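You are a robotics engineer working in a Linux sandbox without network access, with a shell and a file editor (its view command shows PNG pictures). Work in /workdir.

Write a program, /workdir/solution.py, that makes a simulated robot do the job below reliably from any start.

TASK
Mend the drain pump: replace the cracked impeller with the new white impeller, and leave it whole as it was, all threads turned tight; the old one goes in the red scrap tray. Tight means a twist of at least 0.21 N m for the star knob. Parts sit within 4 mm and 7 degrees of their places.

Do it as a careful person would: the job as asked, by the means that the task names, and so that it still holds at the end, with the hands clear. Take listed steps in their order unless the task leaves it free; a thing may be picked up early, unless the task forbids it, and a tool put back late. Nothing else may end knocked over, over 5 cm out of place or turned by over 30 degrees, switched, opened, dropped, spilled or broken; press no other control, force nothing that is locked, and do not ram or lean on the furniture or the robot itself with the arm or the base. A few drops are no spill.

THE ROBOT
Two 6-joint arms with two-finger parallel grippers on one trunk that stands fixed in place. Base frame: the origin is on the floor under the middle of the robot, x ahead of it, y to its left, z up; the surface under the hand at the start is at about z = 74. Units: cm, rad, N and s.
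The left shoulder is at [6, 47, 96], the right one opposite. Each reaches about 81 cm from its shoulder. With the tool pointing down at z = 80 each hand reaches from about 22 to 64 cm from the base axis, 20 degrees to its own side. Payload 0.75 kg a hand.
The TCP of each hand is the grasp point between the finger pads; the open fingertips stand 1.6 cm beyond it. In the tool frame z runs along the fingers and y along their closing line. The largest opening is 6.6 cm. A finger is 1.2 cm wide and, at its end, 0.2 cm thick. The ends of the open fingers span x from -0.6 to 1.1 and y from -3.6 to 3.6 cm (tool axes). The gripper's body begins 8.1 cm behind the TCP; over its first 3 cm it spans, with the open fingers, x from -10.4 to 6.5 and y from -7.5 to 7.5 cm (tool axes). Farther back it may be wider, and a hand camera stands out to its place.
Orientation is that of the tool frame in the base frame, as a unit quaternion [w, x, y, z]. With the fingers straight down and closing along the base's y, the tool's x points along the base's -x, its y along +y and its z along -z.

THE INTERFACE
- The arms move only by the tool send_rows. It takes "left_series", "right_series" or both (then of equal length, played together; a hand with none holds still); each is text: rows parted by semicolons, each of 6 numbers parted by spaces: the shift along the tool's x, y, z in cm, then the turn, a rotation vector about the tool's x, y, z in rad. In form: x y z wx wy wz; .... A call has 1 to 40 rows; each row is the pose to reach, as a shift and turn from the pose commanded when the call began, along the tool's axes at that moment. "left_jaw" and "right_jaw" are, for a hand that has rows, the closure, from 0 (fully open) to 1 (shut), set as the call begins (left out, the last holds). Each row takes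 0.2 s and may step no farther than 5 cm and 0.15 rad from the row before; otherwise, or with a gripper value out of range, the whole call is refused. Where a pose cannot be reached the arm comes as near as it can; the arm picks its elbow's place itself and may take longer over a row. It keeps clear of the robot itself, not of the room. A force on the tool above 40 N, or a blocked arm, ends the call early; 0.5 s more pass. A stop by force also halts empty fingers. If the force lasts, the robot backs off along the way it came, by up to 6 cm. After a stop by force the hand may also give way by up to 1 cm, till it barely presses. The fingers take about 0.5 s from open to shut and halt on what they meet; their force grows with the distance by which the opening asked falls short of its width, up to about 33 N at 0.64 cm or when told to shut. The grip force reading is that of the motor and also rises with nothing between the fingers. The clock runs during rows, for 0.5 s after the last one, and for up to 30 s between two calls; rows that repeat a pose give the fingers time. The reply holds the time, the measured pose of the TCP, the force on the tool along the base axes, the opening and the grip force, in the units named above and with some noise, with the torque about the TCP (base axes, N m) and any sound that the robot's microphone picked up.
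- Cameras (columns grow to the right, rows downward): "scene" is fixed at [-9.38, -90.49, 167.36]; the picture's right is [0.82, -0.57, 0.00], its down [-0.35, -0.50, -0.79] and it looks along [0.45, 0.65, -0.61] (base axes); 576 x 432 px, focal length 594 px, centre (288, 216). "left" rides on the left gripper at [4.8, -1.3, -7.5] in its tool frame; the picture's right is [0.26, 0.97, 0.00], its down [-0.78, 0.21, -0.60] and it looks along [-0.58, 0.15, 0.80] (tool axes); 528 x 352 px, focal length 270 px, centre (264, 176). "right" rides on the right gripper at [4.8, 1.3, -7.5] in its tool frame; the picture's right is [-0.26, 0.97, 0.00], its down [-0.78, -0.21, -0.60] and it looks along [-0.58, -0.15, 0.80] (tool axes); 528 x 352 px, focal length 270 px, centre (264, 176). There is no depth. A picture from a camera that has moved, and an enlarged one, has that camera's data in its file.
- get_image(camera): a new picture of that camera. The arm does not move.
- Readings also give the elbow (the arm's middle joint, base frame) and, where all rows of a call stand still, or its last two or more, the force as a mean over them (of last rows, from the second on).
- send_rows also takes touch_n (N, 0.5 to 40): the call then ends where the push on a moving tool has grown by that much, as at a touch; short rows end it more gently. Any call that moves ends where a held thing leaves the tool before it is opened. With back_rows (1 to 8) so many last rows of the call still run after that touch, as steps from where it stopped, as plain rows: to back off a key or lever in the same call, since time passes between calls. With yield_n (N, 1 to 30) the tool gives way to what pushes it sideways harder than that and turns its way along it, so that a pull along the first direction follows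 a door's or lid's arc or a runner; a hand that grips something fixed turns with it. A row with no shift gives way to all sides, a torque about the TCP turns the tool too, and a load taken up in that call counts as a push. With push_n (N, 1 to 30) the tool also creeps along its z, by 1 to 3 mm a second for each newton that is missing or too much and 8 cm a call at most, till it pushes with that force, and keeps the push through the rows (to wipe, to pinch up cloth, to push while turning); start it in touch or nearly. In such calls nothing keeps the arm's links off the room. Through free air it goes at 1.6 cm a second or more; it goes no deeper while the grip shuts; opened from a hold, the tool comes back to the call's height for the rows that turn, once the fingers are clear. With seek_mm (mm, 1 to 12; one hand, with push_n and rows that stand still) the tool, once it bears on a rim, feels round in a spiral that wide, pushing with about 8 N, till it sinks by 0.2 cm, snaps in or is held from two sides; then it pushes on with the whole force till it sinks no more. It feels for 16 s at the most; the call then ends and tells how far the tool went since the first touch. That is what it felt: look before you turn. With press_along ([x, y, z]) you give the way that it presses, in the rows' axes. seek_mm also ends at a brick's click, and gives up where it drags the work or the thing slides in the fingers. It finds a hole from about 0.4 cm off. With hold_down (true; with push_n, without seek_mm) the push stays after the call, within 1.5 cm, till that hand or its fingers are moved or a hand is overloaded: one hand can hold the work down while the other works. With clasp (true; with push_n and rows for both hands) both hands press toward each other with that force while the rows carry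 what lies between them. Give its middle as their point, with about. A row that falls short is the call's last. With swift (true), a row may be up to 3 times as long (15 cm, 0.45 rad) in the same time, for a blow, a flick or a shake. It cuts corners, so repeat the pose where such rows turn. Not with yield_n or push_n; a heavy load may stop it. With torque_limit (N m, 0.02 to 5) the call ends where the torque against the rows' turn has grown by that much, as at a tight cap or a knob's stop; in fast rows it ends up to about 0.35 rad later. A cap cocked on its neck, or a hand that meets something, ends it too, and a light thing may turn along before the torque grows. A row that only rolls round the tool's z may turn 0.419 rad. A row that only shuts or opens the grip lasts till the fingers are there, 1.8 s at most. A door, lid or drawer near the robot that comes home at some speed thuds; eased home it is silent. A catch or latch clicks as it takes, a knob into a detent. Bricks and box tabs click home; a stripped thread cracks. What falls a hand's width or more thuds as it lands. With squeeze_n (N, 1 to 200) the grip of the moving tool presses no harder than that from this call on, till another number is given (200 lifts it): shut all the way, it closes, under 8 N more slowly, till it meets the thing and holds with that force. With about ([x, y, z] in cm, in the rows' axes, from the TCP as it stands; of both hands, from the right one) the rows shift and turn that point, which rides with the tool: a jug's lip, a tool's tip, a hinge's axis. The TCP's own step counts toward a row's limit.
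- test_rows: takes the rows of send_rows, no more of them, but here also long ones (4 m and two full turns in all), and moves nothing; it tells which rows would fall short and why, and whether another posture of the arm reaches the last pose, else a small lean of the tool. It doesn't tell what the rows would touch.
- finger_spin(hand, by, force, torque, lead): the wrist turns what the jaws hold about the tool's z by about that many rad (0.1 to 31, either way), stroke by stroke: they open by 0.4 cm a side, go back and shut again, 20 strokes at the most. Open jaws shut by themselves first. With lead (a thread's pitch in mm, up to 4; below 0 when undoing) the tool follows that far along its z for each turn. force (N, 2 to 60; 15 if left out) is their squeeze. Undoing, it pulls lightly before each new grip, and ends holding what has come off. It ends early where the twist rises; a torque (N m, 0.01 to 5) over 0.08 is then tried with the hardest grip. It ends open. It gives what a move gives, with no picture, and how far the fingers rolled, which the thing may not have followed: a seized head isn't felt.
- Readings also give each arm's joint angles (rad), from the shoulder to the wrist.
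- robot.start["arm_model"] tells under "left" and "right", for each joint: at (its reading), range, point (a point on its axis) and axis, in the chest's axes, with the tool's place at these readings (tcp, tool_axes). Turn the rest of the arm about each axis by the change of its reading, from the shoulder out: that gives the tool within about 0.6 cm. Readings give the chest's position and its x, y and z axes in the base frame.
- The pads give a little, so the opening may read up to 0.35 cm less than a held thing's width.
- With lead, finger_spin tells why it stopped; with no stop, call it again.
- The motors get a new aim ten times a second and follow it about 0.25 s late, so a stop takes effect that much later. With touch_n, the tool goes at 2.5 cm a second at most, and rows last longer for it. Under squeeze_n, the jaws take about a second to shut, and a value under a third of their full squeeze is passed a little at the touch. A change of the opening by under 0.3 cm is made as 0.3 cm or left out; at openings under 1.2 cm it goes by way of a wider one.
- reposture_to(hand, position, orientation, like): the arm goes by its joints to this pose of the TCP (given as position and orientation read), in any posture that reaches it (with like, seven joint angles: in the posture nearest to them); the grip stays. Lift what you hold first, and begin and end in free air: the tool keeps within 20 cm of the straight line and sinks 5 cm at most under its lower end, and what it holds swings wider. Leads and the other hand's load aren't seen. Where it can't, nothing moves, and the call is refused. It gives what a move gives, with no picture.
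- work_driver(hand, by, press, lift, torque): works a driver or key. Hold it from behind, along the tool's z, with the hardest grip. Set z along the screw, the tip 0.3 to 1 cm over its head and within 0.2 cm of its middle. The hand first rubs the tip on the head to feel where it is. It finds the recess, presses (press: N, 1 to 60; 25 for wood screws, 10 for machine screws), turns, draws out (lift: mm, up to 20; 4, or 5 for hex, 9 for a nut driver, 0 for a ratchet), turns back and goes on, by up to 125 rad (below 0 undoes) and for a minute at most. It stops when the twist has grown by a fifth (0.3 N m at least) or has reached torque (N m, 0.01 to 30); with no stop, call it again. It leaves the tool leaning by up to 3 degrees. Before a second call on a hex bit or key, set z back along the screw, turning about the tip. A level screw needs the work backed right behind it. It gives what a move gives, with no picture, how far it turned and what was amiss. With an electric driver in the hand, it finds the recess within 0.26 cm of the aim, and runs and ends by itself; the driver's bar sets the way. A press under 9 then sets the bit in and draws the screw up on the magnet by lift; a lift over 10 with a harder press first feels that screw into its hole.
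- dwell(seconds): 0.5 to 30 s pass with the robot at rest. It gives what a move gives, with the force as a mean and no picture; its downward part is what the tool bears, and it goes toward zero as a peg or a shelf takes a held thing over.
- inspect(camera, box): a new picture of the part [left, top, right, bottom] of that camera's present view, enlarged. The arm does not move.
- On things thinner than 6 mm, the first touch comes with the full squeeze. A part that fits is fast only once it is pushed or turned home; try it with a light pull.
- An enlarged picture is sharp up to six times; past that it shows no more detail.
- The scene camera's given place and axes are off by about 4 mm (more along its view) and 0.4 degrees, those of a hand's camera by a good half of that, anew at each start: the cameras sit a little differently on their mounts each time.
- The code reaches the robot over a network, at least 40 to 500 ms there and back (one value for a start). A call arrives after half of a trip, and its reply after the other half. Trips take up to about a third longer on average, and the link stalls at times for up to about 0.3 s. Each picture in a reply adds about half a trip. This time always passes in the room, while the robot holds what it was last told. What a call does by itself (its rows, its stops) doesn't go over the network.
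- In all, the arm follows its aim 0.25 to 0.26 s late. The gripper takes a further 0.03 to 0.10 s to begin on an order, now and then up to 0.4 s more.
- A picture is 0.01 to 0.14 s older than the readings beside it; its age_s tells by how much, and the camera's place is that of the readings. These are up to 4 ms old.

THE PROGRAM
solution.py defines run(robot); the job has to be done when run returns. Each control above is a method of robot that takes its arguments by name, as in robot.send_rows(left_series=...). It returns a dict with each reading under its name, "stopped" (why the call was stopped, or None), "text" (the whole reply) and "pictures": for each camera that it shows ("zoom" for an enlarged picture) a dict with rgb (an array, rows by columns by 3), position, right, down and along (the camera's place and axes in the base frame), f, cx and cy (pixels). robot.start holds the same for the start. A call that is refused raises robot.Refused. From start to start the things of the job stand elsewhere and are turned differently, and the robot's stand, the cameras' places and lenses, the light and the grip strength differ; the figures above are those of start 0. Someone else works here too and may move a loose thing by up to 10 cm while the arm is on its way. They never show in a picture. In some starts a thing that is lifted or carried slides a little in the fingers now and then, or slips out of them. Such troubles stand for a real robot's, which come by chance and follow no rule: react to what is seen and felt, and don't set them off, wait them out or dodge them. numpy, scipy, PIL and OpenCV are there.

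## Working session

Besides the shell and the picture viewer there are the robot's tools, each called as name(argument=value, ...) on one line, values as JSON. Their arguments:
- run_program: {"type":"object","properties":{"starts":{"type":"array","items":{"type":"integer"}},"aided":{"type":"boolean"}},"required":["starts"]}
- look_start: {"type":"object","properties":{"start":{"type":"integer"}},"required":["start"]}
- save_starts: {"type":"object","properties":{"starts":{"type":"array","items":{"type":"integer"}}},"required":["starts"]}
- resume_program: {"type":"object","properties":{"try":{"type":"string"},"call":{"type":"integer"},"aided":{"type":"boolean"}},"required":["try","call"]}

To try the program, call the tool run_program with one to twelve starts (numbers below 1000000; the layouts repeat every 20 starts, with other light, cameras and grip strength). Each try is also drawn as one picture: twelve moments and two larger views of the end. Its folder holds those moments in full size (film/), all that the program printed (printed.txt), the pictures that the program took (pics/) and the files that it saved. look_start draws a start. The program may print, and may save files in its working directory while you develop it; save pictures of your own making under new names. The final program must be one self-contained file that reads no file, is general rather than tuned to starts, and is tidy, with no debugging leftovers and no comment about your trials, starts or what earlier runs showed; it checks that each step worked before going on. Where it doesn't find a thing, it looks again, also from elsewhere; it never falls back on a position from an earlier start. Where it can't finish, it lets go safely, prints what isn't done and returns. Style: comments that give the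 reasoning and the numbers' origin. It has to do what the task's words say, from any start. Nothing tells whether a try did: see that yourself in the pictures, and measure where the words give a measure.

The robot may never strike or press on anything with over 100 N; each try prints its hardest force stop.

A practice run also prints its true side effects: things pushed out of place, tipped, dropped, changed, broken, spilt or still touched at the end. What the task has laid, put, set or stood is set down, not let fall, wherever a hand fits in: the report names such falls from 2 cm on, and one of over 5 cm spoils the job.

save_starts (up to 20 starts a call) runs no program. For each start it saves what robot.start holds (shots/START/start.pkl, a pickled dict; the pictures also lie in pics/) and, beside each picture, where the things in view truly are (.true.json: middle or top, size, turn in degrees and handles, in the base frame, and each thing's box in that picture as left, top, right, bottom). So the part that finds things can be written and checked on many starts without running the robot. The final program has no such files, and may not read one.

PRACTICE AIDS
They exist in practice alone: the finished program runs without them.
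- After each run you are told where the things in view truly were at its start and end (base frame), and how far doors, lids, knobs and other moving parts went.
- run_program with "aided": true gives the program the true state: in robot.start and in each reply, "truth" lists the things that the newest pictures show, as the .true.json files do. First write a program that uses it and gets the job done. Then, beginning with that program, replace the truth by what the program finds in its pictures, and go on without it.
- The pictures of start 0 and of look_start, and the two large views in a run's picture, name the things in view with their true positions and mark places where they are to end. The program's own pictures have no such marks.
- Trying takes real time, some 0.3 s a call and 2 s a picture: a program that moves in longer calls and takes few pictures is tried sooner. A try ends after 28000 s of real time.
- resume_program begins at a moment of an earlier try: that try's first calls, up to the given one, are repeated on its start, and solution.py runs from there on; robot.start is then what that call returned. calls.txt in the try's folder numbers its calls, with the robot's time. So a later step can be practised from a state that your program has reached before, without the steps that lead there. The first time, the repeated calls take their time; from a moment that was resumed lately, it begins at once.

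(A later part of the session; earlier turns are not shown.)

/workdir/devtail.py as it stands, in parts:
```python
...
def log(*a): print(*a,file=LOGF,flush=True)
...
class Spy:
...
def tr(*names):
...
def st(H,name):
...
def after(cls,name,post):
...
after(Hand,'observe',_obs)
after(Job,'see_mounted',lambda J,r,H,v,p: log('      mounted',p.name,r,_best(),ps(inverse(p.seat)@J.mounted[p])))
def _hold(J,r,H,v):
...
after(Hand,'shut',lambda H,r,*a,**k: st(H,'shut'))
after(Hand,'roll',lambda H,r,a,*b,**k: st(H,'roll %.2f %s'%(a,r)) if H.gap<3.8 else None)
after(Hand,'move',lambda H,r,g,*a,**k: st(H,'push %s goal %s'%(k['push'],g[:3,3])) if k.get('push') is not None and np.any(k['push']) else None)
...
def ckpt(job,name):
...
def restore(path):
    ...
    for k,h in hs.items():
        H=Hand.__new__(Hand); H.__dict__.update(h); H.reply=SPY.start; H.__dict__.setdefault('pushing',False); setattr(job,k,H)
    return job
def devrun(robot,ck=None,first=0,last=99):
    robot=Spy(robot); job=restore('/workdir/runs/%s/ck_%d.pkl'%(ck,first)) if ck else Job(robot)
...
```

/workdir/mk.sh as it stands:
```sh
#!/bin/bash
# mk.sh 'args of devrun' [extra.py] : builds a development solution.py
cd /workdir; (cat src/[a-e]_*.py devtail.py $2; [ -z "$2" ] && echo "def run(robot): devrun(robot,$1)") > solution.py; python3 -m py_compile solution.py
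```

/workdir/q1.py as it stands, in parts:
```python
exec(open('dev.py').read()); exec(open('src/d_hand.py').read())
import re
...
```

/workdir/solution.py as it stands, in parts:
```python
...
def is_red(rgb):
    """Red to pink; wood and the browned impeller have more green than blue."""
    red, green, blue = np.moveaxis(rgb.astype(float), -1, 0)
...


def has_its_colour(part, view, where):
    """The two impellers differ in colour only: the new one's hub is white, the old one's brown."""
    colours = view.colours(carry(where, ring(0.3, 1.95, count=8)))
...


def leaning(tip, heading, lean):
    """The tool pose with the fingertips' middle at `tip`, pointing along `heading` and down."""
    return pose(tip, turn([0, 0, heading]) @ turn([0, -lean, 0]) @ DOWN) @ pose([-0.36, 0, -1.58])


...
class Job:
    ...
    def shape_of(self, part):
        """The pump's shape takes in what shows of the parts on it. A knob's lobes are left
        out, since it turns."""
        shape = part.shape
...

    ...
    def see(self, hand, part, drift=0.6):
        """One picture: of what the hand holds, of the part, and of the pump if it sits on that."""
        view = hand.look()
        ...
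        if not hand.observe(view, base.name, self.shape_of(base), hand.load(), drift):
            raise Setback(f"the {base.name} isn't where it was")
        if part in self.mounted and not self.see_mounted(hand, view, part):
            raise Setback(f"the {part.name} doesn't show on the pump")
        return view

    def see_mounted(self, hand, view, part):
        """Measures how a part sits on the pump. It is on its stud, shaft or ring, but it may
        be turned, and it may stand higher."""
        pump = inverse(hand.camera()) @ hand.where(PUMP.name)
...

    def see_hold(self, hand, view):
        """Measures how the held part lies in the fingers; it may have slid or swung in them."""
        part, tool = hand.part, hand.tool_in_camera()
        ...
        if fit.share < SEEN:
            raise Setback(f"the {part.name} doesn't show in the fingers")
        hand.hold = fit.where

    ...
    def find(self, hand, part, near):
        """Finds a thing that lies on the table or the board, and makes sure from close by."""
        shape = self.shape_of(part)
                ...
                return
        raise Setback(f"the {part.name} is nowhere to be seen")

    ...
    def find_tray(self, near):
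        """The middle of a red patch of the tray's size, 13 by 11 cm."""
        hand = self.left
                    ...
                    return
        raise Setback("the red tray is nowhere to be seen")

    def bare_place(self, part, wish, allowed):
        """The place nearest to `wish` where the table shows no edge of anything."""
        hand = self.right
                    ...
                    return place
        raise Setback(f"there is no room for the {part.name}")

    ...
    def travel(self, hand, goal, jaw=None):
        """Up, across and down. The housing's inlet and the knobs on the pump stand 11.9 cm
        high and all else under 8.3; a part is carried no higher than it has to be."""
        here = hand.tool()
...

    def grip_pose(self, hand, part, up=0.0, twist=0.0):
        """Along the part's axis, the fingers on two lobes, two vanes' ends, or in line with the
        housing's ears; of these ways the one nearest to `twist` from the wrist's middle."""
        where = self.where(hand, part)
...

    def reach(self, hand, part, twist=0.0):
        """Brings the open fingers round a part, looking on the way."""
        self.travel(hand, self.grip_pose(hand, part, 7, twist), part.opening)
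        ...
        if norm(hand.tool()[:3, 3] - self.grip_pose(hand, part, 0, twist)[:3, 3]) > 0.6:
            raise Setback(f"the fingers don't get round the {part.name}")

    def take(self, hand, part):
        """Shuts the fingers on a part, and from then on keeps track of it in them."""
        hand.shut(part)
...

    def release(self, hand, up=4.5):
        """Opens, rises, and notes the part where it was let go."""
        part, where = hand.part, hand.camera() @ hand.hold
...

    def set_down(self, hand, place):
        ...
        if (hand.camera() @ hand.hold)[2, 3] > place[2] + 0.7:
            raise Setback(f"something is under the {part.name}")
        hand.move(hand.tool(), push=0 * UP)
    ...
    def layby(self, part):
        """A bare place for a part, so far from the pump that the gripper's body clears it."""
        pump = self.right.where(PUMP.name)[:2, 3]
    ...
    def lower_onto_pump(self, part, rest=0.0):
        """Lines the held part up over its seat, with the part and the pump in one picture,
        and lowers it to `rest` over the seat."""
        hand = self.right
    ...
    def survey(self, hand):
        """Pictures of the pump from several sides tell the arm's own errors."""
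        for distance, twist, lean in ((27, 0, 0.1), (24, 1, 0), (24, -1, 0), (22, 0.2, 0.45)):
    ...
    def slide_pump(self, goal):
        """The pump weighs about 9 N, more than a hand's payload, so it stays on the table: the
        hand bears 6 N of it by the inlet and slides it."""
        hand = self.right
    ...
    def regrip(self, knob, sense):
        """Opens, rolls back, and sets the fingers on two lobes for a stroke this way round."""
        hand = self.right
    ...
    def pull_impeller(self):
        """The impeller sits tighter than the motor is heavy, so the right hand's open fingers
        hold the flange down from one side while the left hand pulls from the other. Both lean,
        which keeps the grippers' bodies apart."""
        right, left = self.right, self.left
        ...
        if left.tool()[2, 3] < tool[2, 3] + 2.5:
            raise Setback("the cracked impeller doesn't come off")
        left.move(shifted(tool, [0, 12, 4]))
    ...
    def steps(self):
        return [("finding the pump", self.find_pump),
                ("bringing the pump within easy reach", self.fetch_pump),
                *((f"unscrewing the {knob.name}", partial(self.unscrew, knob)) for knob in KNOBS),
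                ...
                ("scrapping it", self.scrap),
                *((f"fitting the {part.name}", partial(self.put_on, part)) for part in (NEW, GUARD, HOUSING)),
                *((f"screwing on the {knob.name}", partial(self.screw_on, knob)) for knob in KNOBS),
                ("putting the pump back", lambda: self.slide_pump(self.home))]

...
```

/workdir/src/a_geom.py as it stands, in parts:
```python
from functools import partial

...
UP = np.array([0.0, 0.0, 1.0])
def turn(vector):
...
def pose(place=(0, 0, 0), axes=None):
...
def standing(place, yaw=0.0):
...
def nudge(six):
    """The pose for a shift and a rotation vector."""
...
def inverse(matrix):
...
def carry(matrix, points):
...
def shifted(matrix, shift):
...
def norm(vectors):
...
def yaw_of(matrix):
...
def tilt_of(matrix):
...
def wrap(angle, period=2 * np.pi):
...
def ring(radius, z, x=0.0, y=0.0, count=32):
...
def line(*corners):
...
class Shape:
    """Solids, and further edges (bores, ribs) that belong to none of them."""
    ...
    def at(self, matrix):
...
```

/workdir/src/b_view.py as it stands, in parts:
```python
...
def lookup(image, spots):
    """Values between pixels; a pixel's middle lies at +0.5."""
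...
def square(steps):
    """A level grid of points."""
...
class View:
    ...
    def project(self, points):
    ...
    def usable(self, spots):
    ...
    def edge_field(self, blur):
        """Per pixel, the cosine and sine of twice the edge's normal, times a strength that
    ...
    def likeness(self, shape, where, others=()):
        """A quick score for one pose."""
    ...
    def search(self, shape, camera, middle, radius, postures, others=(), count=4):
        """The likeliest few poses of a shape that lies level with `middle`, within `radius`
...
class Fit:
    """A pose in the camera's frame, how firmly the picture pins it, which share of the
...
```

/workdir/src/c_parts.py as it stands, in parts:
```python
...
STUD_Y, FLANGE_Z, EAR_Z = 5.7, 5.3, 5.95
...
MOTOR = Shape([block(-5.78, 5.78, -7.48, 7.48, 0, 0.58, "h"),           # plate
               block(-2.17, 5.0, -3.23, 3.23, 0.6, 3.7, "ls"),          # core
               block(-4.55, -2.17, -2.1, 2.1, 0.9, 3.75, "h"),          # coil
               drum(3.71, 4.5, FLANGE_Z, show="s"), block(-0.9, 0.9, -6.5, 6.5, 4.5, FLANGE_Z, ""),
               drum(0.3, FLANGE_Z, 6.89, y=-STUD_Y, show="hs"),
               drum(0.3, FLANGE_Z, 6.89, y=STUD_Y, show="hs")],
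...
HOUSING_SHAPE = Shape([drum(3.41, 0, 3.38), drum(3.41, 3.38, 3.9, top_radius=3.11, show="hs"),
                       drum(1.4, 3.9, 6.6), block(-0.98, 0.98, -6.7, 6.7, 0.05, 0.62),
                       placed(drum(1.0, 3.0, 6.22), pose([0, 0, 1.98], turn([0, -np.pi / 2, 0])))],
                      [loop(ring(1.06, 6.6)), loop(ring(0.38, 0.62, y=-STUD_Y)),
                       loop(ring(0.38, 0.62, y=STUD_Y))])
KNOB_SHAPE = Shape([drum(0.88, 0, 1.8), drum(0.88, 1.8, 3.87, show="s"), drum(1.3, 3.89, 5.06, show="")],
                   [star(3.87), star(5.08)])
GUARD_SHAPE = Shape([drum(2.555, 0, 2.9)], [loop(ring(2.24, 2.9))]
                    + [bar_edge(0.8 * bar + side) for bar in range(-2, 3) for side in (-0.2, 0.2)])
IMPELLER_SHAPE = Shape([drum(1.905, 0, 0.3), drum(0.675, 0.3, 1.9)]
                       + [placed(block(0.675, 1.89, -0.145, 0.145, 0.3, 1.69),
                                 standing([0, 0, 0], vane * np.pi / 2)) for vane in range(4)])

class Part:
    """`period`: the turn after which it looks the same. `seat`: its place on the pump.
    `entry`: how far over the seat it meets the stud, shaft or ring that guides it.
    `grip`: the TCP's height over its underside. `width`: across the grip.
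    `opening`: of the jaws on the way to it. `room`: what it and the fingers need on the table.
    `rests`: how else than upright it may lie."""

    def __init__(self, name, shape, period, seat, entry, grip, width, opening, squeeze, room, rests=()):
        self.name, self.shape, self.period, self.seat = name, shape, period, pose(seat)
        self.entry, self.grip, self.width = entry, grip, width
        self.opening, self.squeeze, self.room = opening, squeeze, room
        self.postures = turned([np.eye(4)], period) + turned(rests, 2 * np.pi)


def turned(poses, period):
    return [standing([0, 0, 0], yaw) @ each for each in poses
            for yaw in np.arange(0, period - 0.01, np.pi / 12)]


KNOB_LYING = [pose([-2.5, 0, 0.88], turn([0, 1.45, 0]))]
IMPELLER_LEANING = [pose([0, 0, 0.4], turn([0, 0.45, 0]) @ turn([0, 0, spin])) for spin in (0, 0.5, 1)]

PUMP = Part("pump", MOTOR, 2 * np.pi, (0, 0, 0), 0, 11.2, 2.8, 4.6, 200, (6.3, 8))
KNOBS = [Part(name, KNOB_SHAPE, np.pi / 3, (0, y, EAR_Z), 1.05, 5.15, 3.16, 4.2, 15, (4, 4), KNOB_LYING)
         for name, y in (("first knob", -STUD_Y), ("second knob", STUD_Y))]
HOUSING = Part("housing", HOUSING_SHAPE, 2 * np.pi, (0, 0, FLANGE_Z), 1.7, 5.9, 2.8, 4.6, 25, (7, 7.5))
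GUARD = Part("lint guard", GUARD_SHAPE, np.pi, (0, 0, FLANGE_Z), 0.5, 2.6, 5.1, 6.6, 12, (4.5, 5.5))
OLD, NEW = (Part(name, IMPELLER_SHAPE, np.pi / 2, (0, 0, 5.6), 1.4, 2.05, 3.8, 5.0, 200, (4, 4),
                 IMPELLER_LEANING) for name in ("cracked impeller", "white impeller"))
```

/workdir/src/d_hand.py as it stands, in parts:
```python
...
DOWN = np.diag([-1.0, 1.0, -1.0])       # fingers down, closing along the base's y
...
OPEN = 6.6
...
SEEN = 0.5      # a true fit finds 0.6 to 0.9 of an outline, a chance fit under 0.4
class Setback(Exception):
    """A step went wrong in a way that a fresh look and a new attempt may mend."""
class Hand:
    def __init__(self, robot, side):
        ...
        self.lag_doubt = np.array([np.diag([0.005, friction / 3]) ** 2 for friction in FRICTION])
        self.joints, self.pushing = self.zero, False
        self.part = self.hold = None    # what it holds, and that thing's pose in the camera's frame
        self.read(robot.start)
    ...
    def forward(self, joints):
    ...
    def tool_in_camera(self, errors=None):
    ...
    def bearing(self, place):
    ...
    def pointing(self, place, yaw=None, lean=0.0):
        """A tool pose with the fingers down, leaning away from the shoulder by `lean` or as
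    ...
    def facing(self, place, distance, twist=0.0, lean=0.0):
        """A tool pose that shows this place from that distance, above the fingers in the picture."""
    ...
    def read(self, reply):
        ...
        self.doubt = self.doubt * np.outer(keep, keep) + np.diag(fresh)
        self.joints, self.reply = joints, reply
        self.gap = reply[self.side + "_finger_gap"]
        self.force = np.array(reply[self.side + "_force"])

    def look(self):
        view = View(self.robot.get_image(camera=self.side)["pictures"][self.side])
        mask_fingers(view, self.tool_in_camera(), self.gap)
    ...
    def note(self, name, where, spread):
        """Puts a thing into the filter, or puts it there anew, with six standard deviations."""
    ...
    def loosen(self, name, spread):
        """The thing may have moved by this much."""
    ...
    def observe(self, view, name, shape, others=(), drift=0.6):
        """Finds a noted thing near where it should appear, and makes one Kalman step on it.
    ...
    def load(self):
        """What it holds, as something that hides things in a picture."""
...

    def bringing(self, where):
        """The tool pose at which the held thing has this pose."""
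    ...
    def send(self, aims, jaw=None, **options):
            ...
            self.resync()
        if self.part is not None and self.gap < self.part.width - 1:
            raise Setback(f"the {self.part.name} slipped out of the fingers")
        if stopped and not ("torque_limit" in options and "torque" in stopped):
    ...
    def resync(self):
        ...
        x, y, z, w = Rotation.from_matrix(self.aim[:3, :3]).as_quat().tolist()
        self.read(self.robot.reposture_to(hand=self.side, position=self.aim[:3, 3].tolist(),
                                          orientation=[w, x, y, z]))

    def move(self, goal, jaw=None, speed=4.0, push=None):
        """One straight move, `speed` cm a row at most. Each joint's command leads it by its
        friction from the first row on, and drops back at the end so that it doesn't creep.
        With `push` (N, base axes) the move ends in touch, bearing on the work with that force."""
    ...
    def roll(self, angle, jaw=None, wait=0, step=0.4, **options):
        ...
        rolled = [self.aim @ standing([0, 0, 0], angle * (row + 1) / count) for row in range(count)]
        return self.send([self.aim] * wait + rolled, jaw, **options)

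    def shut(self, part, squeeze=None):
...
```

```bash
cd /workdir && cp -r src src_v1 && python3 - <<'EOF'
import re
p='src/c_parts.py'; s=open(p).read()
a=s.index('class Part:')
s=s[:a]+'''class Part:
    """`period`: the turn after which it looks the same. `seat`: its place on the pump.
    `entry`: how far over the seat it meets the stud, shaft or ring that guides it, and
    `rest`: how far over the seat it then stays until it is pressed or turned.
    `grip`: the TCP's height over its underside. `width`: across the grip.
    `opening`: of the jaws on the way to it. `room`: what it and the fingers need on the table.
    `lies`: how else than upright it may lie."""

    def __init__(self, name, shape, period, seat, entry, rest, grip, width, opening, squeeze, room, lies=()):
        self.name, self.shape, self.period, self.seat = name, shape, period, pose(seat)
        self.entry, self.rest, self.grip, self.width = entry, rest, grip, width
        self.opening, self.squeeze, self.room = opening, squeeze, room
        self.postures = turned([np.eye(4)], period) + turned(lies, 2 * np.pi)


def turned(poses, period):
    return [standing([0, 0, 0], yaw) @ each for each in poses
            for yaw in np.arange(0, period - 0.01, np.pi / 12)]


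KNOB_LYING = [pose([-2.5, 0, 0.88], turn([0, 1.45, 0]))]
IMPELLER_LEANING = [pose([0, 0, 0.4], turn([0, 0.45, 0]) @ turn([0, 0, spin])) for spin in (0, 0.5, 1)]

PUMP = Part("pump", MOTOR, 2 * np.pi, (0, 0, 0), 0, 0, 11.2, 2.8, 4.6, 200, (6.3, 8))
KNOBS = [Part(name, KNOB_SHAPE, np.pi / 3, (0, y, EAR_Z), 1.05, 0.6, 5.15, 3.16, 4.2, 15, (4, 4), KNOB_LYING)
         for name, y in (("first knob", -STUD_Y), ("second knob", STUD_Y))]
HOUSING = Part("housing", HOUSING_SHAPE, 2 * np.pi, (0, 0, FLANGE_Z), 1.7, 0, 5.9, 2.8, 4.6, 25, (7, 7.5))
GUARD = Part("lint guard", GUARD_SHAPE, np.pi, (0, 0, FLANGE_Z), 0.5, 0, 2.6, 5.1, 6.6, 12, (4.5, 5.5))
OLD, NEW = (Part(name, IMPELLER_SHAPE, np.pi / 2, (0, 0, 5.6), 1.4, 0.2, 2.05, 3.8, 5.0, 200, (4, 4),
                 IMPELLER_LEANING) for name in ("cracked impeller", "white impeller"))
'''
open(p,'w').write(s)

p='src/d_hand.py'; s=open(p).read()
s=s.replace('''        self.joints, self.pushing = self.zero, False
''','''        self.joints, self.pushing, self.heard = self.zero, False, ""
''')
s=s.replace('''        self.joints, self.reply = joints, reply
        self.gap = reply[self.side + "_finger_gap"]
        self.force = np.array(reply[self.side + "_force"])
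''','''        self.joints, self.reply = joints, reply
        self.gap = reply[self.side + "_finger_gap"]
        self.force = np.array(reply[self.side + "_force"])
        self.twist = reply[self.side + "_moment"][2]
        self.heard += "".join(line for line in reply["text"].splitlines() if line.startswith("heard"))
''')
s=s.replace('''    def bringing(self, where):''','''    def held(self):
        return self.camera() @ self.hold

    def has_lost(self):
        return self.part is not None and self.gap < self.part.width - 1

    def bringing(self, where):''')
s=s.replace('''        if self.part is not None and self.gap < self.part.width - 1:
''','''        if self.has_lost():
''')
s=s.replace('''        self.read(self.robot.reposture_to(hand=self.side, position=self.aim[:3, 3].tolist(),
                                          orientation=[w, x, y, z]))
''','''        try:
            self.read(self.robot.reposture_to(hand=self.side, position=self.aim[:3, 3].tolist(),
                                              orientation=[w, x, y, z]))
        except self.robot.Refused:
            self.aim = self.forward(self.joints)
''')
s=s.replace('''        return self.send([self.aim] * wait + rolled, jaw, **options)''','''        return self.send([self.aim] * wait + rolled + rolled[-1:] * 2, jaw, **options)''')
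open(p,'w').write(s)
EOF
cat > src/e_job.py <<'EOF'


# ---------------------------------------------------------------------------
# The table: what is where, and how a part gets from one place to another.
# ---------------------------------------------------------------------------

TABLE_Z = 74.0
# Where a hand looks when a thing isn't where it was last seen: the table within reach.
SWEEP = [np.array([x, y]) for x in (30, 50) for y in (-50, -32, -14, 4, 22, 40)]
# Where the parts are best laid down, from the pump: each knob on its own side, and nothing
# tall in the lanes to the pump's left and right, which the hands use for the impeller.
LAYBY = {KNOBS[0]: (-10, -13), KNOBS[1]: (-10, 13), HOUSING: (-6, -28), GUARD: (0, -16),
         NEW: (8, -16), OLD: (0, 16)}


def is_red(rgb):
    """Red to pink; wood and the browned impeller have more green than blue."""
    red, green, blue = np.moveaxis(rgb.astype(float), -1, 0)
    return (red - green > 0.15 * red + 8) & (green - blue < 0.6 * (red - green))


def has_its_colour(part, view, where):
    """The two impellers differ in colour only: the new one's hub is white, the old one's brown."""
    colours = view.colours(carry(where, ring(0.3, 1.95, count=8)))
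    if part not in (OLD, NEW) or not len(colours):
        return True
    red, _, blue = np.median(colours, 0)
    return (blue > 0.7 * red) == (part is NEW)


def leaning(tip, heading, lean):
    """The tool pose with the fingertips' middle at `tip`, pointing along `heading` and down."""
    return pose(tip, turn([0, 0, heading]) @ turn([0, -lean, 0]) @ DOWN) @ pose([-0.36, 0, -1.58])


def backed(tool, distance):
    return tool @ pose([0, 0, -distance])


class Table:
    def __init__(self, robot):
        self.right, self.left = Hand(robot, "right"), Hand(robot, "left")
        self.mounted = {part: part.seat for part in (OLD, GUARD, HOUSING, *KNOBS)}
        self.laybys = {}
        # Where to look first: ahead of the robot, to its right, to its left.
        self.last = {PUMP: np.array([48, -10]), NEW: np.array([50, -38])}
        self.tray = np.array([50, 15])
        self.attempt = 0

    # -- what is where

    def shape_of(self, part):
        """The pump's shape takes in what shows of the parts on it. A knob's lobes are left
        out, since it turns."""
        shape = part.shape
        if part is PUMP:
            for other, where in self.mounted.items():
                if other in KNOBS:
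                    shape += Shape(other.shape.solids).at(where)
                elif other is HOUSING or HOUSING not in self.mounted:
                    shape += other.shape.at(where)
        return shape

    def where(self, hand, part):
        if part in self.mounted:
            return hand.where(PUMP.name) @ self.mounted[part]
        return hand.where(part.name)

    def off_seat(self, hand, part):
        """How far a held or mounted part is from its seat, in the pump's axes."""
        where = inverse(hand.where(PUMP.name)) @ hand.held() if hand.part is part else self.mounted[part]
        return inverse(part.seat) @ where

    def sits(self, hand, part, height):
        """Whether a part is on its seat, or up to `height` over it, to 0.3 cm and 5 degrees."""
        off = self.off_seat(hand, part)
        askew = max(tilt_of(off), abs(wrap(yaw_of(off), part.period)) * (part in (GUARD, HOUSING)))
        return norm(off[:2, 3]) < 0.3 and off[2, 3] < height + 0.3 and askew < 0.09

    def on_table(self, hand, place):
        return np.r_[place[:2], hand.where(PUMP.name)[2, 3] if PUMP.name in hand.things else TABLE_Z]

    def see(self, hand, part, drift=0.6):
        """One picture: of what the hand holds, of the part, and of the pump if it sits on that."""
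        view = hand.look()
        if hand.part is not None:
            self.see_hold(hand, view)
        base = PUMP if part in self.mounted else part
        if not hand.observe(view, base.name, self.shape_of(base), hand.load(), drift):
            raise Setback(f"the {base.name} isn't where it was")
        if part in self.mounted and not self.see_mounted(hand, view, part):
            raise Setback(f"the {part.name} doesn't show on the pump")
        self.last[part] = self.where(hand, part)[:2, 3]
        return view

    def see_mounted(self, hand, view, part):
        """Measures how a part sits on the pump. It is on its stud, shaft or ring, but it may
        be turned, and it may stand higher."""
        pump = inverse(hand.camera()) @ hand.where(PUMP.name)
        last = self.mounted.pop(part)
        others = [(self.shape_of(PUMP), pump)]
        yaws = (0,) if part is HOUSING else np.arange(0, part.period - 0.01, np.pi / 12)
        starts = [pump @ standing([*part.seat[:2, 3], last[2, 3] + up], yaw_of(last) + yaw)
                  for yaw in yaws for up in (0, 0.4, 0.8)]
        starts.sort(key=lambda start: -view.likeness(part.shape, start, others))
        fit = max((view.fit(part.shape, start, [0.06, 0.06, 0.4, 0.02, 0.02, 0.15], others)
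                   for start in starts[:3]), key=Fit.merit)
        self.mounted[part] = inverse(pump) @ fit.where if fit.share >= SEEN else last
        return fit.share >= SEEN

    def see_hold(self, hand, view):
        """Measures how the held part lies in the fingers; it may have slid or swung in them."""
        part, tool = hand.part, hand.tool_in_camera()
        spread = [0.2, 0.2, 0.2, 0.05, 0.05, 0.08]
        fit = view.fit(part.shape, hand.hold, spread)
        if fit.share < 0.75:
            starts = [tool @ nudge([x, 0, z, 0, swing, 0]) @ inverse(tool) @ hand.hold
                      for x in np.arange(-0.6, 0.7, 0.2) for z in np.arange(-0.4, 1.3, 0.2)
                      for swing in (-0.2, 0, 0.2)]
            starts.sort(key=lambda start: -view.likeness(part.shape, start))
            fit = max([fit] + [view.fit(part.shape, start, spread) for start in starts[:4]], key=Fit.merit)
        if fit.share < SEEN:
            raise Setback(f"the {part.name} doesn't show in the fingers")
        hand.hold = fit.where

    def vantages(self, hand, near):
        """Looks at `near`, then at the table from there outward, then at all of it again
        from other sides. Yields each picture with the place that it is aimed at."""
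        places = [place for place in SWEEP if norm(place - hand.shoulder[:2]) < 70]
        for twist in (0, 1.3):
            for place in [near] + sorted(places, key=lambda place: norm(place - near[:2])):
                place = self.on_table(hand, place)
                self.travel(hand, hand.facing(place, 32, twist), None if hand.part else OPEN)
                yield hand.look(), place

    def find(self, hand, part):
        """Finds a thing that lies on the table or the board, and makes sure from close by."""
        for view, place in self.vantages(hand, self.last[part]):
            where = self.spot(hand, view, part, place, 14)
            if where is None:
                continue
            self.travel(hand, hand.facing(where[:3, 3], 24 if part is PUMP else 17))
            view = hand.look()
            where = self.spot(hand, view, part, self.on_table(hand, where[:3, 3]), 4)
            if where is None:
                continue
            if part is PUMP:
                where = standing(self.on_table(hand, where[:3, 3]), yaw_of(where))
                hand.note(part.name, where, [2, 2, 0.05, 0.001, 0.001, 0.1])
            else:
                hand.note(part.name, where, [1, 1, 0.5, 0.1, 0.1, 0.2])
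            if hand.observe(view, part.name, self.shape_of(part)):
                self.last[part] = hand.where(part.name)[:2, 3]
                return hand.where(part.name)
        raise Setback(f"the {part.name} is nowhere to be seen")

    def spot(self, hand, view, part, place, radius):
        """The pose of the best match near this place, unless it is the other knob."""
        shape, camera, postures = self.shape_of(part), hand.camera(), part.postures
        if part is PUMP and HOUSING not in self.mounted:    # without the outlet, both ends look much alike
            postures = [each for each in postures if each[0, :2] @ hand.where(PUMP.name)[0, :2] > 0]
        starts = view.search(shape, camera, place + 0.4 * UP, radius, postures, count=8)
        fits = [view.fit(shape, start, [1, 1, 0.5, 0.1, 0.1, 0.2], widths=(5, 4, 2.5, 1.5, 1, 1))
                for start in starts]
        taken = [self.where(hand, other)[:2, 3] for other in KNOBS
                 if part in KNOBS and other is not part and (other in self.mounted or other.name in hand.things)]
        for fit in sorted(fits, key=Fit.merit, reverse=True):
            where = camera @ fit.where
            if (fit.share > SEEN + 0.08 and fit.count > 40 and has_its_colour(part, view, fit.where)
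                    and all(norm(where[:2, 3] - other) > 1.5 for other in taken)):
                return where
        return None

    def find_tray(self):
        """The middle of a red patch of the tray's size, 13 by 11 cm."""
        hand = self.left
        for view, place in self.vantages(hand, self.tray):
            steps = np.arange(-22, 22, 0.25)
            spots = view.project(carry(inverse(hand.camera()), square(steps) + place + 1.3 * UP))
            red = (is_red(lookup(view.rgb, spots)) & view.usable(spots)).reshape(len(steps), -1)
            for patch in cv2.findContours(red.astype(np.uint8), cv2.RETR_EXTERNAL, cv2.CHAIN_APPROX_NONE)[0]:
                middle, sides, _ = cv2.minAreaRect(steps[patch[:, 0]].astype(np.float32))
                if 10 < min(sides) and 12 < max(sides) < 17:
                    self.tray = place + [*middle, 0]
                    return
        raise Setback("the red tray is nowhere to be seen")

    def bare_place(self, part, wish, allowed):
        """The place nearest to `wish` where the table shows no edge of anything."""
        hand = self.right
        wish = self.on_table(hand, wish)
        patch = square(np.arange(-1, 1.001, 0.025)) * [*part.room, 0]
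        for twist in (0, 1.3, -1.3):
            self.travel(hand, hand.facing(wish, 38, twist), None if hand.part else OPEN)
            view, world = hand.look(), inverse(hand.camera())
            for place in sorted(square(np.arange(-9, 10, 1.5)) + wish, key=lambda place: norm(place - wish)):
                spots = view.project(carry(world, patch + place))
                edges = norm(lookup(view.edge_field(1.0), spots)) > 0.45
                if allowed(place) and view.usable(spots).all() and edges.mean() < 0.002:
                    return place
        raise Setback(f"there is no room for the {part.name}")

    def layby(self, part):
        """A bare place for a part, so far from the pump that the gripper's body clears it."""
        if part not in self.laybys:
            pump = self.right.where(PUMP.name)[:2, 3]
            self.laybys[part] = self.bare_place(part, pump + LAYBY[part],
                                                lambda place: place[0] > 24 and norm(place[:2] - pump) > 15.5)
        return self.laybys[part]

    # -- taking and setting down

    def travel(self, hand, goal, jaw=None):
        """Up, across and down. The housing's inlet and the knobs on the pump stand 11.9 cm
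        high and all else under 8.3; a part is carried no higher than it has to be."""
        here = hand.tool()
        route = np.linspace(here[:2, 3], goal[:2, 3], 30)
        clear = 13.5 + 1.6
        if hand.part is not None:
            tall = [self.where(self.right, part)[:2, 3] for part in (HOUSING, *KNOBS) if part in self.mounted]
            clear = hand.part.grip + (13.5 if any(norm(route - top).min() < 5.2 for top in tall) else 9)
        height = self.on_table(hand, route[0])[2] + clear
        if norm(route[-1] - route[0]) > 2:
            if here[2, 3] < height - 0.5:
                hand.move(shifted(here, (height - here[2, 3]) * UP), speed=1.5)
            if goal[2, 3] < height - 0.5:
                hand.move(shifted(goal, (height - goal[2, 3]) * UP), jaw)
        hand.move(goal, jaw, speed=3)

    def park(self, hand):
        """Ahead of its shoulder, out of the other hand's way."""
        self.travel(hand, hand.pointing(hand.shoulder * [0, 0.85, 0] + [34, 0, 100]))

    def grip_pose(self, hand, part, up=0.0, twist=0.0):
        """Along the part's axis, the fingers on two lobes, two vanes' ends, or in line with the
        housing's ears; of these ways the one nearest to `twist` from the wrist's middle."""
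        where = self.where(hand, part)
        place, yaw = carry(where, [0, 0, part.grip + up]), yaw_of(where)
        wish = hand.bearing(place) + twist
        across = np.pi / 6 if part in KNOBS else 0
        wish += wrap(yaw + across - wish, min(part.period, np.pi))
        if tilt_of(where) < 0.15:
            return hand.pointing(place, wish)
        return pose(place, where[:3, :3] @ turn([0, 0, wish - yaw]) @ DOWN)

    def reach(self, hand, part, twist=0.0):
        """Brings the open fingers round a part, looking on the way."""
        self.travel(hand, self.grip_pose(hand, part, 7, twist), part.opening)
        for up in (2.8, 0):
            self.see(hand, part)
            hand.settle(self.grip_pose(hand, part, up, twist), speed=1.0, tries=3)
        if norm(hand.tool()[:3, 3] - self.grip_pose(hand, part, 0, twist)[:3, 3]) > 0.6:
            raise Setback(f"the fingers don't get round the {part.name}")

    def take(self, hand, part):
        """Shuts the fingers on a part, and from then on keeps track of it in them."""
        hand.shut(part)
        hand.part, hand.hold = part, inverse(hand.camera()) @ self.where(hand, part)
        self.mounted.pop(part, None)
        self.see_hold(hand, hand.look())

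    def fetch(self, hand, part):
        """Picks a part up from wherever it is. A peg of the board may be in a finger's way, so
        each attempt comes a quarter turn round from the one before."""
        self.find(hand, part)
        self.reach(hand, part, self.attempt % 2 * np.pi / 2)
        self.take(hand, part)

    def release(self, hand, up=4.5):
        """Opens, rises, and notes the part where it was let go."""
        part, where = hand.part, hand.held()
        hand.note(part.name, where, [0.3, 0.3, 0.2, 0.03, 0.03, 0.1])
        self.last[part] = where[:2, 3]
        hand.move(hand.tool(), push=0 * UP)
        hand.open(part.opening)
        hand.move(shifted(hand.tool(), up * UP), speed=1.0)

    def set_down(self, hand, place):
        part = hand.part
        goal = standing(place, yaw_of(hand.held()))
        self.travel(hand, hand.bringing(shifted(goal, 1.5 * UP)))
        self.see_hold(hand, hand.look())
        hand.move(hand.bringing(shifted(goal, -0.1 * UP)), speed=0.3, push=-2 * UP)
        if hand.held()[2, 3] > place[2] + 0.7:
            del self.laybys[part]
            raise Setback(f"something is under the {part.name}")
        self.release(hand)
        self.see(hand, part)

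    def leave_on_pump(self, hand):
        part = hand.part
        self.mounted[part] = part.seat @ self.off_seat(hand, part)
        self.release(hand)


# ---------------------------------------------------------------------------
# The job. Each step starts from what is known, so it can be begun again after a setback.
# ---------------------------------------------------------------------------

# Near full stretch the arms jitter by several mm, so the pump is mended nearer the robot, about
# 44 cm from the right shoulder and still in the left hand's reach, and then put back.
BENCH = np.array([36.0, -15.0])
STROKE = 4 * np.pi / 3          # four lobes, so that the next grip meets lobes again; the wrist has 6.1 rad
LEAD = 0.1 * STROKE / (2 * np.pi)       # what a stroke makes of the thread's 1 mm pitch
TIGHT = 0.35                    # N m: the 0.21 asked for, and three times the reading's noise
ATTEMPTS = 6


class Job(Table):
    def __init__(self, robot):
        super().__init__(robot)
        self.home, self.snapped = None, False

    def steps(self):
        """The leaflet's order, first backwards."""
        return [("finding the pump", self.find_pump),
                ("bringing the pump within easy reach", self.fetch_pump),
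                *((f"taking off the {part.name}", partial(self.take_off, part))
                  for part in (*KNOBS, HOUSING, GUARD)),
                ("scrapping the cracked impeller", self.scrap),
                ("fitting the white impeller", self.fit_impeller),
                *((f"fitting the {part.name}", partial(self.put_on, part)) for part in (GUARD, HOUSING)),
                *((f"screwing on the {knob.name}", partial(self.screw_on, knob)) for knob in KNOBS),
                ("putting the pump back", self.return_pump)]

    # -- the pump

    def find_pump(self):
        for hand in (self.left, self.right):
            hand.resync()
        self.park(self.left)
        self.find(self.right, PUMP)
        self.survey(self.right)

    def survey(self, hand):
        """Pictures of the pump from several sides tell the arm's own errors."""
        for distance, twist, lean in ((27, 0, 0.1), (24, 1, 0), (24, -1, 0), (22, 0.2, 0.45)):
            top = hand.where(PUMP.name)[:3, 3] + 5 * UP
            self.travel(hand, hand.facing(top, distance, twist, lean), OPEN)
            self.see(hand, PUMP)

    def slide_pump(self, goal):
        """The pump weighs about 9 N, more than a hand's payload, so it stays on the table: the
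        hand bears 6 N of it by the inlet and slides it."""
        hand = self.right
        start = hand.where(PUMP.name)
        if norm(start[:2, 3] - goal[:2, 3]) < 1.5 and abs(wrap(yaw_of(start) - yaw_of(goal))) < 0.1:
            return
        far = max(start, goal, key=lambda where: norm(where[:3, 3] - hand.shoulder))
        heading = hand.bearing(far[:3, 3])
        heading += wrap(yaw_of(far) + np.pi / 2 - heading, np.pi)   # the fingers clear of the knobs
        grip = inverse(far) @ hand.pointing(carry(far, PUMP.grip * UP), heading)
        self.travel(hand, backed(start @ grip, 6), PUMP.opening)
        for up in (2.8, 0):
            self.see(hand, PUMP)
            hand.settle(backed(hand.where(PUMP.name) @ grip, up), speed=1.0, tries=3)
        hand.shut(PUMP)
        if self.home is None:
            self.home = hand.where(PUMP.name)
        hand.part, hand.hold = PUMP, inverse(hand.camera()) @ hand.where(PUMP.name)
        hand.move(hand.tool(), push=6 * UP)
        aim = goal
        for _ in range(2):      # the arm gives under the drag, so the second move aims beyond
            hand.move(hand.bringing(aim), speed=0.8, push=6 * UP)
            aim = shifted(goal, np.clip(goal[:3, 3] - hand.held()[:3, 3], -1, 1) * [1, 1, 0])
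        self.release_pump()
        self.see(hand, PUMP)
        if norm(hand.where(PUMP.name)[:2, 3] - goal[:2, 3]) > 2:
            raise Setback("the pump didn't slide all the way")

    def release_pump(self):
        hand = self.right
        hand.move(hand.tool(), push=0 * UP)
        where = standing(self.on_table(hand, hand.held()[:3, 3]), yaw_of(hand.held()))
        hand.note(PUMP.name, where, [1, 1, 0.05, 0.001, 0.001, 0.1])
        hand.open(PUMP.opening)
        hand.move(backed(hand.tool(), 6), speed=1.0)

    def fetch_pump(self):
        if PUMP not in self.laybys:
            self.laybys[PUMP] = self.bare_place(PUMP, BENCH, lambda place: norm(place[:2] - BENCH) < 5)
        self.slide_pump(standing(self.laybys[PUMP], yaw_of(self.right.where(PUMP.name))))
        self.survey(self.right)

    def return_pump(self):
        if self.home is not None:
            self.slide_pump(self.home)
        self.park(self.right)

    # -- taking it apart

    def regrip(self, knob, sense):
        """Opens, rolls back, and sets the fingers on two lobes for a stroke this way round."""
        hand = self.right
        if hand.gap < knob.opening - 0.3:
            hand.move(hand.tool(), push=0 * UP)
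            back = wrap(yaw_of(hand.tool() @ pose(axes=DOWN)) - hand.bearing(hand.tool()[:3, 3]))
            hand.roll(back - sense * STROKE / 2, knob.opening, wait=3)
        hand.loosen(PUMP.name, [0.05, 0.05, 0, 0, 0, 0.01])
        self.see(hand, knob)
        hand.settle(self.grip_pose(hand, knob, 0, sense * STROKE / 2), within=0.12, speed=1.0)
        return self.off_seat(hand, knob)[2, 3]

    def unscrew(self, knob):
        """Two strokes more than the thread is long. Only the first needs a hard grip; a light
        one lets the knob slide in the fingers instead of dragging the pump about."""
        hand = self.right
        self.reach(hand, knob, -STROKE / 2)
        height = np.clip(self.off_seat(hand, knob)[2, 3], 0, knob.rest)
        for stroke in range(round((knob.rest - height) / LEAD) + 2):
            if stroke:
                height = self.regrip(knob, -1)
            hand.shut(knob, 10 if stroke else 200)
            hand.roll(-STROKE)
        if height < knob.rest - 0.22:
            raise Setback(f"the {knob.name} hasn't risen off its thread")

    def take_off(self, part):
        hand = self.right
        if part not in self.mounted:
            where = self.find(hand, part)
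            if tilt_of(where) < 0.15 and norm(where[:2, 3] - self.layby(part)[:2]) < 2:
                return
            self.fetch(hand, part)
            return self.set_down(hand, self.layby(part))
        place = self.layby(part)
        if part in KNOBS:
            self.unscrew(part)
        else:
            self.reach(hand, part)
        self.take(hand, part)
        # A short lift first shows whether it is free.
        tool = hand.tool()
        hand.move(shifted(tool, 1.0 * UP), speed=0.4)
        self.see(hand, PUMP)
        if self.off_seat(hand, part)[2, 3] < part.rest + 0.3:
            hand.move(tool, speed=0.4)
            raise Setback(f"the {part.name} doesn't come off")
        hand.move(shifted(tool, (part.entry + 2) * UP), speed=0.5)
        self.set_down(hand, place)

    def pull_impeller(self):
        """The impeller sits tighter than the motor is heavy, so the right hand's open fingers
        hold the flange down from one side while the left hand pulls from the other. Both lean,
        which keeps the grippers' bodies apart."""
        right, left = self.right, self.left
        pump = right.where(PUMP.name)
        self.travel(right, right.pointing(pump[:3, 3] + [-6, -20, 22]))
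        left.note(PUMP.name, pump, [0.7, 0.7, 0.05, 0.001, 0.001, 0.03])
        for heading, lean, roll, distance in ((-1.05, 0.45, 0, 14), (-0.5, 0.6, 0.9, 11),
                                              (-1.65, 0.5, -0.9, 11), (-np.pi / 2, np.pi / 4, 0, 10)):
            tool = leaning(left.where(PUMP.name)[:3, 3] + 4 * UP, heading, lean) @ standing([0, 0, 0], roll)
            left.move(backed(tool, distance), OPEN)
            self.see(left, PUMP)
        self.see(left, OLD)

        def pinch(back):
            where = self.where(left, OLD)
            heading = wrap(yaw_of(where), OLD.period) - np.pi / 2
            tip = where[:3, 3] + turn([0, 0, heading]) @ [0.55, 0, 0.85]
            return backed(leaning(tip, heading, np.pi / 4), back)

        def straddle(up):
            where = right.where(PUMP.name)
            heading = wrap(yaw_of(where), np.pi) + np.pi / 2
            tip = where[:3, 3] + turn([0, 0, heading]) @ [-0.6, 0, FLANGE_Z + 0.45 + up]
            return leaning(tip, heading, 0.96)

        left.move(pinch(12), OLD.opening)
        right.move(backed(straddle(5), 6), 6.2)
        for up in (3, 1.2):
            self.see(right, PUMP)
            right.settle(straddle(up), tries=3, speed=2)
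        for force in (5, 24):
            right.move(straddle(0), speed=0.3, push=-force * UP)
        for back in (6, 3, 0):
            left.settle(pinch(back), tries=3, speed=2)
            if back:
                self.see(left, OLD)
        self.take(left, OLD)
        tool, left.heard = left.tool(), ""
        for force in range(6, 37, 3):
            left.move(tool, speed=0.3, push=force * UP)
            if "pop" in left.heard or left.tool()[2, 3] > tool[2, 3] + 0.6:
                break
        else:
            raise Setback("the cracked impeller doesn't come off")
        left.move(shifted(tool, 4 * UP), speed=0.6)
        left.move(shifted(tool, [0, 12, 4]))
        right.move(straddle(0), push=0 * UP)
        right.move(straddle(3), speed=1.0)
        right.move(backed(straddle(5), 6))

    def scrap(self):
        right, left = self.right, self.left
        if OLD in self.mounted:
            self.pull_impeller()
        elif left.part is not OLD:
            if norm(self.last[OLD] - left.shoulder[:2]) > 60:   # the right hand passes it on
                self.fetch(right, OLD)
                self.set_down(right, self.layby(OLD))
            self.park(right)
            if self.is_scrapped():
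                return
            self.fetch(left, OLD)
        self.find_tray()
        self.see_hold(left, left.look())
        # The impeller goes down level, but for a lean over 0.6 rad the gripper's body would land first.
        lean = min(np.arccos(abs((inverse(left.tool_in_camera()) @ left.hold)[2, 2])), 0.6)

        def goal(up):
            tool = left.pointing(self.tray + 3 * UP, lean=lean)
            body = carry(tool @ inverse(left.tool()) @ left.held(), np.vstack([ring(1.9, 0), ring(1.9, 1.7)]))
            return shifted(tool, self.tray + (0.4 + up) * UP - [*body.mean(0)[:2], body[:, 2].min()])

        self.travel(left, goal(5))
        view = left.look()
        self.see_hold(left, view)
        if is_red(view.colours(carry(inverse(left.camera()), ring(4, 0.4) + self.tray))).mean() < 0.6:
            raise Setback("the red tray isn't where it was")
        left.move(goal(0), speed=0.5, push=-1 * UP)
        self.release(left, 6)
        if not self.is_scrapped():
            raise Setback("the cracked impeller isn't in the tray")

    def is_scrapped(self):
        where = self.find(self.left, OLD)
        self.find_tray()
        self.park(self.left)
        return norm(where[:2, 3] - self.tray[:2]) < 4.5

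    # -- putting it together

    def lower_onto_pump(self, part):
        """Lines the held part up over its seat, with the part and the pump in one picture,
        and lowers it until it rests there."""
        hand = self.right
        yaw = yaw_of(self.off_seat(hand, part))
        yaw += hand.bearing(hand.where(PUMP.name)[:3, 3]) - hand.bearing(hand.tool()[:3, 3])
        seat = part.seat @ standing([0, 0, 0], yaw - wrap(yaw, part.period))

        def goal(up):
            return hand.bringing(hand.where(PUMP.name) @ shifted(seat, up * UP))

        self.travel(hand, goal(4.5))
        self.see(hand, PUMP)
        hand.settle(goal(part.entry + 2), tries=2, speed=1.0)
        self.see(hand, PUMP)
        for look in range(10):
            hand.settle(goal(part.entry + 0.4), within=0.07, speed=0.5)
            self.see(hand, PUMP)
            if norm(self.off_seat(hand, part)[:2, 3]) < 0.08 + 0.01 * look:
                hand.move(goal(part.rest), speed=0.3, push=-3 * UP)
                self.see(hand, PUMP)
                if self.sits(hand, part, part.rest - 0.05):
                    return
        hand.move(goal(part.entry + 2), speed=0.5)
        raise Setback(f"the {part.name} doesn't go down onto its seat")

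    def fit_impeller(self):
        """It is home once it has snapped onto the shaft, or is seen to have sunk the last 2 mm."""
        hand = self.right
        if NEW not in self.mounted:
            self.fetch(hand, NEW)
            self.lower_onto_pump(NEW)
        elif not self.snapped:
            self.reach(hand, NEW)
            self.take(hand, NEW)
        if not self.snapped:
            tool, hand.heard = hand.tool(), ""
            try:
                for force in (10, 18, 26, 32, 38):
                    if "snap" not in hand.heard:
                        hand.move(tool, speed=0.3, push=-force * UP)
            finally:
                self.snapped = "snap" in hand.heard
            self.see(hand, PUMP)
            self.snapped |= self.off_seat(hand, NEW)[2, 3] < 0.08
            self.leave_on_pump(hand)
        self.see(hand, NEW)
        if not self.snapped:
            raise Setback("the white impeller hasn't snapped home")

    def put_on(self, part):
        hand = self.right
        if part not in self.mounted:
            self.fetch(hand, part)
        else:
            self.reach(hand, part)
            self.take(hand, part)
        self.lower_onto_pump(part)
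        self.leave_on_pump(hand)
        self.see(hand, part)
        if not self.sits(hand, part, 0):
            raise Setback(f"the {part.name} doesn't sit right")

    def screw_on(self, knob):
        hand = self.right
        if knob in self.mounted:
            self.reach(hand, knob, STROKE / 2)
        else:
            self.fetch(hand, knob)
            self.lower_onto_pump(knob)
            self.mounted[knob], hand.part = knob.seat @ self.off_seat(hand, knob), None
            hand.roll(STROKE / 2)       # so that the thread holds it before the fingers let go
        for stroke in range(16):
            height = self.regrip(knob, 1)
            if stroke > 4 and height > knob.rest - 0.15:
                break
            hand.shut(knob, 8 if height > 0.25 else 20)
            hand.move(hand.tool(), push=-3 * UP)
            if hand.roll(STROKE, step=0.3, torque_limit=0.15) and self.tighten(knob):
                hand.move(hand.tool(), push=0 * UP)
                hand.open(knob.opening)
                self.see(hand, knob)
                if self.sits(hand, knob, 0):
                    return hand.move(shifted(hand.tool(), 4.5 * UP), speed=1.0)
                break
        # It doesn't run down, so it is taken off and started afresh.
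        hand.move(hand.tool(), push=0 * UP)
        hand.open(knob.opening)
        self.take_off(knob)
        raise Setback(f"the {knob.name} doesn't run down its stud")

    def tighten(self, knob):
        """Small steps, of about 0.03 N m each, until the twist reads TIGHT more than it does
        with empty fingers. Pressing down keeps the pump from turning along."""
        hand, idle = self.right, []
        self.regrip(knob, 1)
        hand.roll(-0.12)
        for _ in range(4):
            hand.roll(0.03)
            idle.append(hand.twist)
        friction, twists = max(np.mean(idle), 0.05), [0]
        hand.shut(knob, 200)
        hand.move(hand.tool(), push=-10 * UP)
        for _ in range(45):
            hand.roll(0.03)
            twists.append(hand.twist - friction)
            if np.mean(twists[-2:]) > TIGHT:
                print(f"The {knob.name} is tight at {np.mean(twists[-2:]):.2f} N m.")
                return True
        return False

    # -- after a setback

    def free_hands(self):
        """Takes all force off, and lets go of whatever can stay where it is. Gives the part
        that has slipped out, if any."""
        lost = None
        for hand in (self.left, self.right):
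            hand.resync()
            part = hand.part
            if part is PUMP:
                hand.part = None if hand.has_lost() else PUMP
                self.release_pump()
            elif part is None or hand.has_lost():
                if part is not None:
                    lost, self.last[part] = part, hand.held()[:2, 3]
                hand.open(min(hand.gap + 1.2, OPEN))
            elif self.sits(hand, part, part.rest):
                self.leave_on_pump(hand)
        return lost

    def recover(self):
        """Empties the right hand, and looks afresh at the pump and at what may have dropped
        back onto it. The left hand may keep the cracked impeller."""
        hand, lost = self.right, self.free_hands()
        self.park(self.left)
        if hand.part is not None:
            self.set_down(hand, self.layby(hand.part))
        if PUMP.name not in hand.things:
            return
        self.travel(hand, hand.facing(hand.where(PUMP.name)[:3, 3] + 5 * UP, 22), OPEN)
        try:
            view = self.see(hand, PUMP, drift=1.5)
        except Setback:
            self.find(hand, PUMP)
            view = self.see(hand, PUMP)
        if lost and norm(self.last[lost] - (hand.where(PUMP.name) @ lost.seat)[:2, 3]) < 3:
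            self.mounted[lost] = shifted(lost.seat, lost.rest * UP)
            if not self.see_mounted(hand, view, lost):
                del self.mounted[lost]

    def let_go(self):
        """Lowers whatever is still held until it touches, and takes both hands away."""
        self.free_hands()
        for hand in (self.left, self.right):
            if hand.part is not None:
                where = hand.held()
                place = self.laybys.get(hand.part, self.on_table(hand, where[:3, 3]))
                self.travel(hand, hand.bringing(pose(place + 2 * UP, where[:3, :3])))
                with suppress(Setback):
                    hand.move(hand.bringing(pose(place, where[:3, :3])), speed=0.3)
                self.release(hand)
            self.park(hand)


def run(robot):
    job = Job(robot)
    steps = job.steps()
    while steps and job.attempt < ATTEMPTS:
        name, step = steps[0]
        try:
            if job.attempt:
                job.recover()
            step()
        except (Setback, robot.Refused) as trouble:
            print(f"Setback in {name}: {trouble}.")
            job.attempt += 1
        else:
            steps, job.attempt = steps[1:], 0
    if steps:
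        with suppress(Setback, robot.Refused):
            job.let_go()
        print("Not done: " + "; ".join(name for name, _ in steps) + ".")
    else:
        print("The pump is mended.")
EOF
sed -i 's/^from functools import partial/from contextlib import suppress\nfrom functools import partial/' src/a_geom.py
python3 - <<'EOF'
p='/workdir/devtail.py'; s=open(p).read()
a=s.index('def devrun')
s=s[:a]+'''_print=print
def print(*a,**k):
    if 'file' in k: return _print(*a,**k)
    _print('#%d'%SPY.n,*a); log('>>>>',*a)
def devrun(robot,ck=None,first=0,last=99):
    robot=Spy(robot); job=restore('/workdir/runs/%s/ck_%s.pkl'%(ck,first)) if ck else Job(robot)
    steps=job.steps(); i=int(str(first).split('_')[0])
    while i<len(steps) and i<=last and job.attempt<ATTEMPTS:
        name,step=steps[i]
        log('=== STEP',i,name,'attempt',job.attempt,'cpu %.0f'%time.process_time())
        try:
            if job.attempt: job.recover(); log('--- recovered',[p.name for p in job.mounted])
            step()
        except (Setback,robot.Refused) as e:
            print('Setback in',name,':',e); log('     at',' > '.join('%s:%d'%(f.name,f.lineno) for f in traceback.extract_tb(e.__traceback__) if f.name not in('g','devrun')))
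            job.attempt+=1; ckpt(job,'%d_%d'%(i,job.attempt)); tr('')
        except Exception as e:
            print('XXXX',traceback.format_exc()); tr(''); return
        else:
            job.attempt=0; i+=1; tr('motor','knob','housing','guard','impeller'); ckpt(job,i)
    if job.attempt:
        print('GIVING UP'); job.let_go()
    else: print('done up to',i,'cpu %.0f'%time.process_time())
'''
s=s.replace("after(Job,'","after(Table,'")
s=s.replace("st(H,'roll %.2f %s'%(a,r)) if H.gap<3.8 else None","st(H,'roll %.2f %s'%(a,r)) if H.gap<3.8 or abs(a)<0.05 else None")
s=s.replace("H.__dict__.setdefault('pushing',False)","H.read(SPY.start) if k+'_moment' in SPY.start else None")
open(p,'w').write(s)
EOF
./mk.sh "None"; echo ok
```

```text
ok
```

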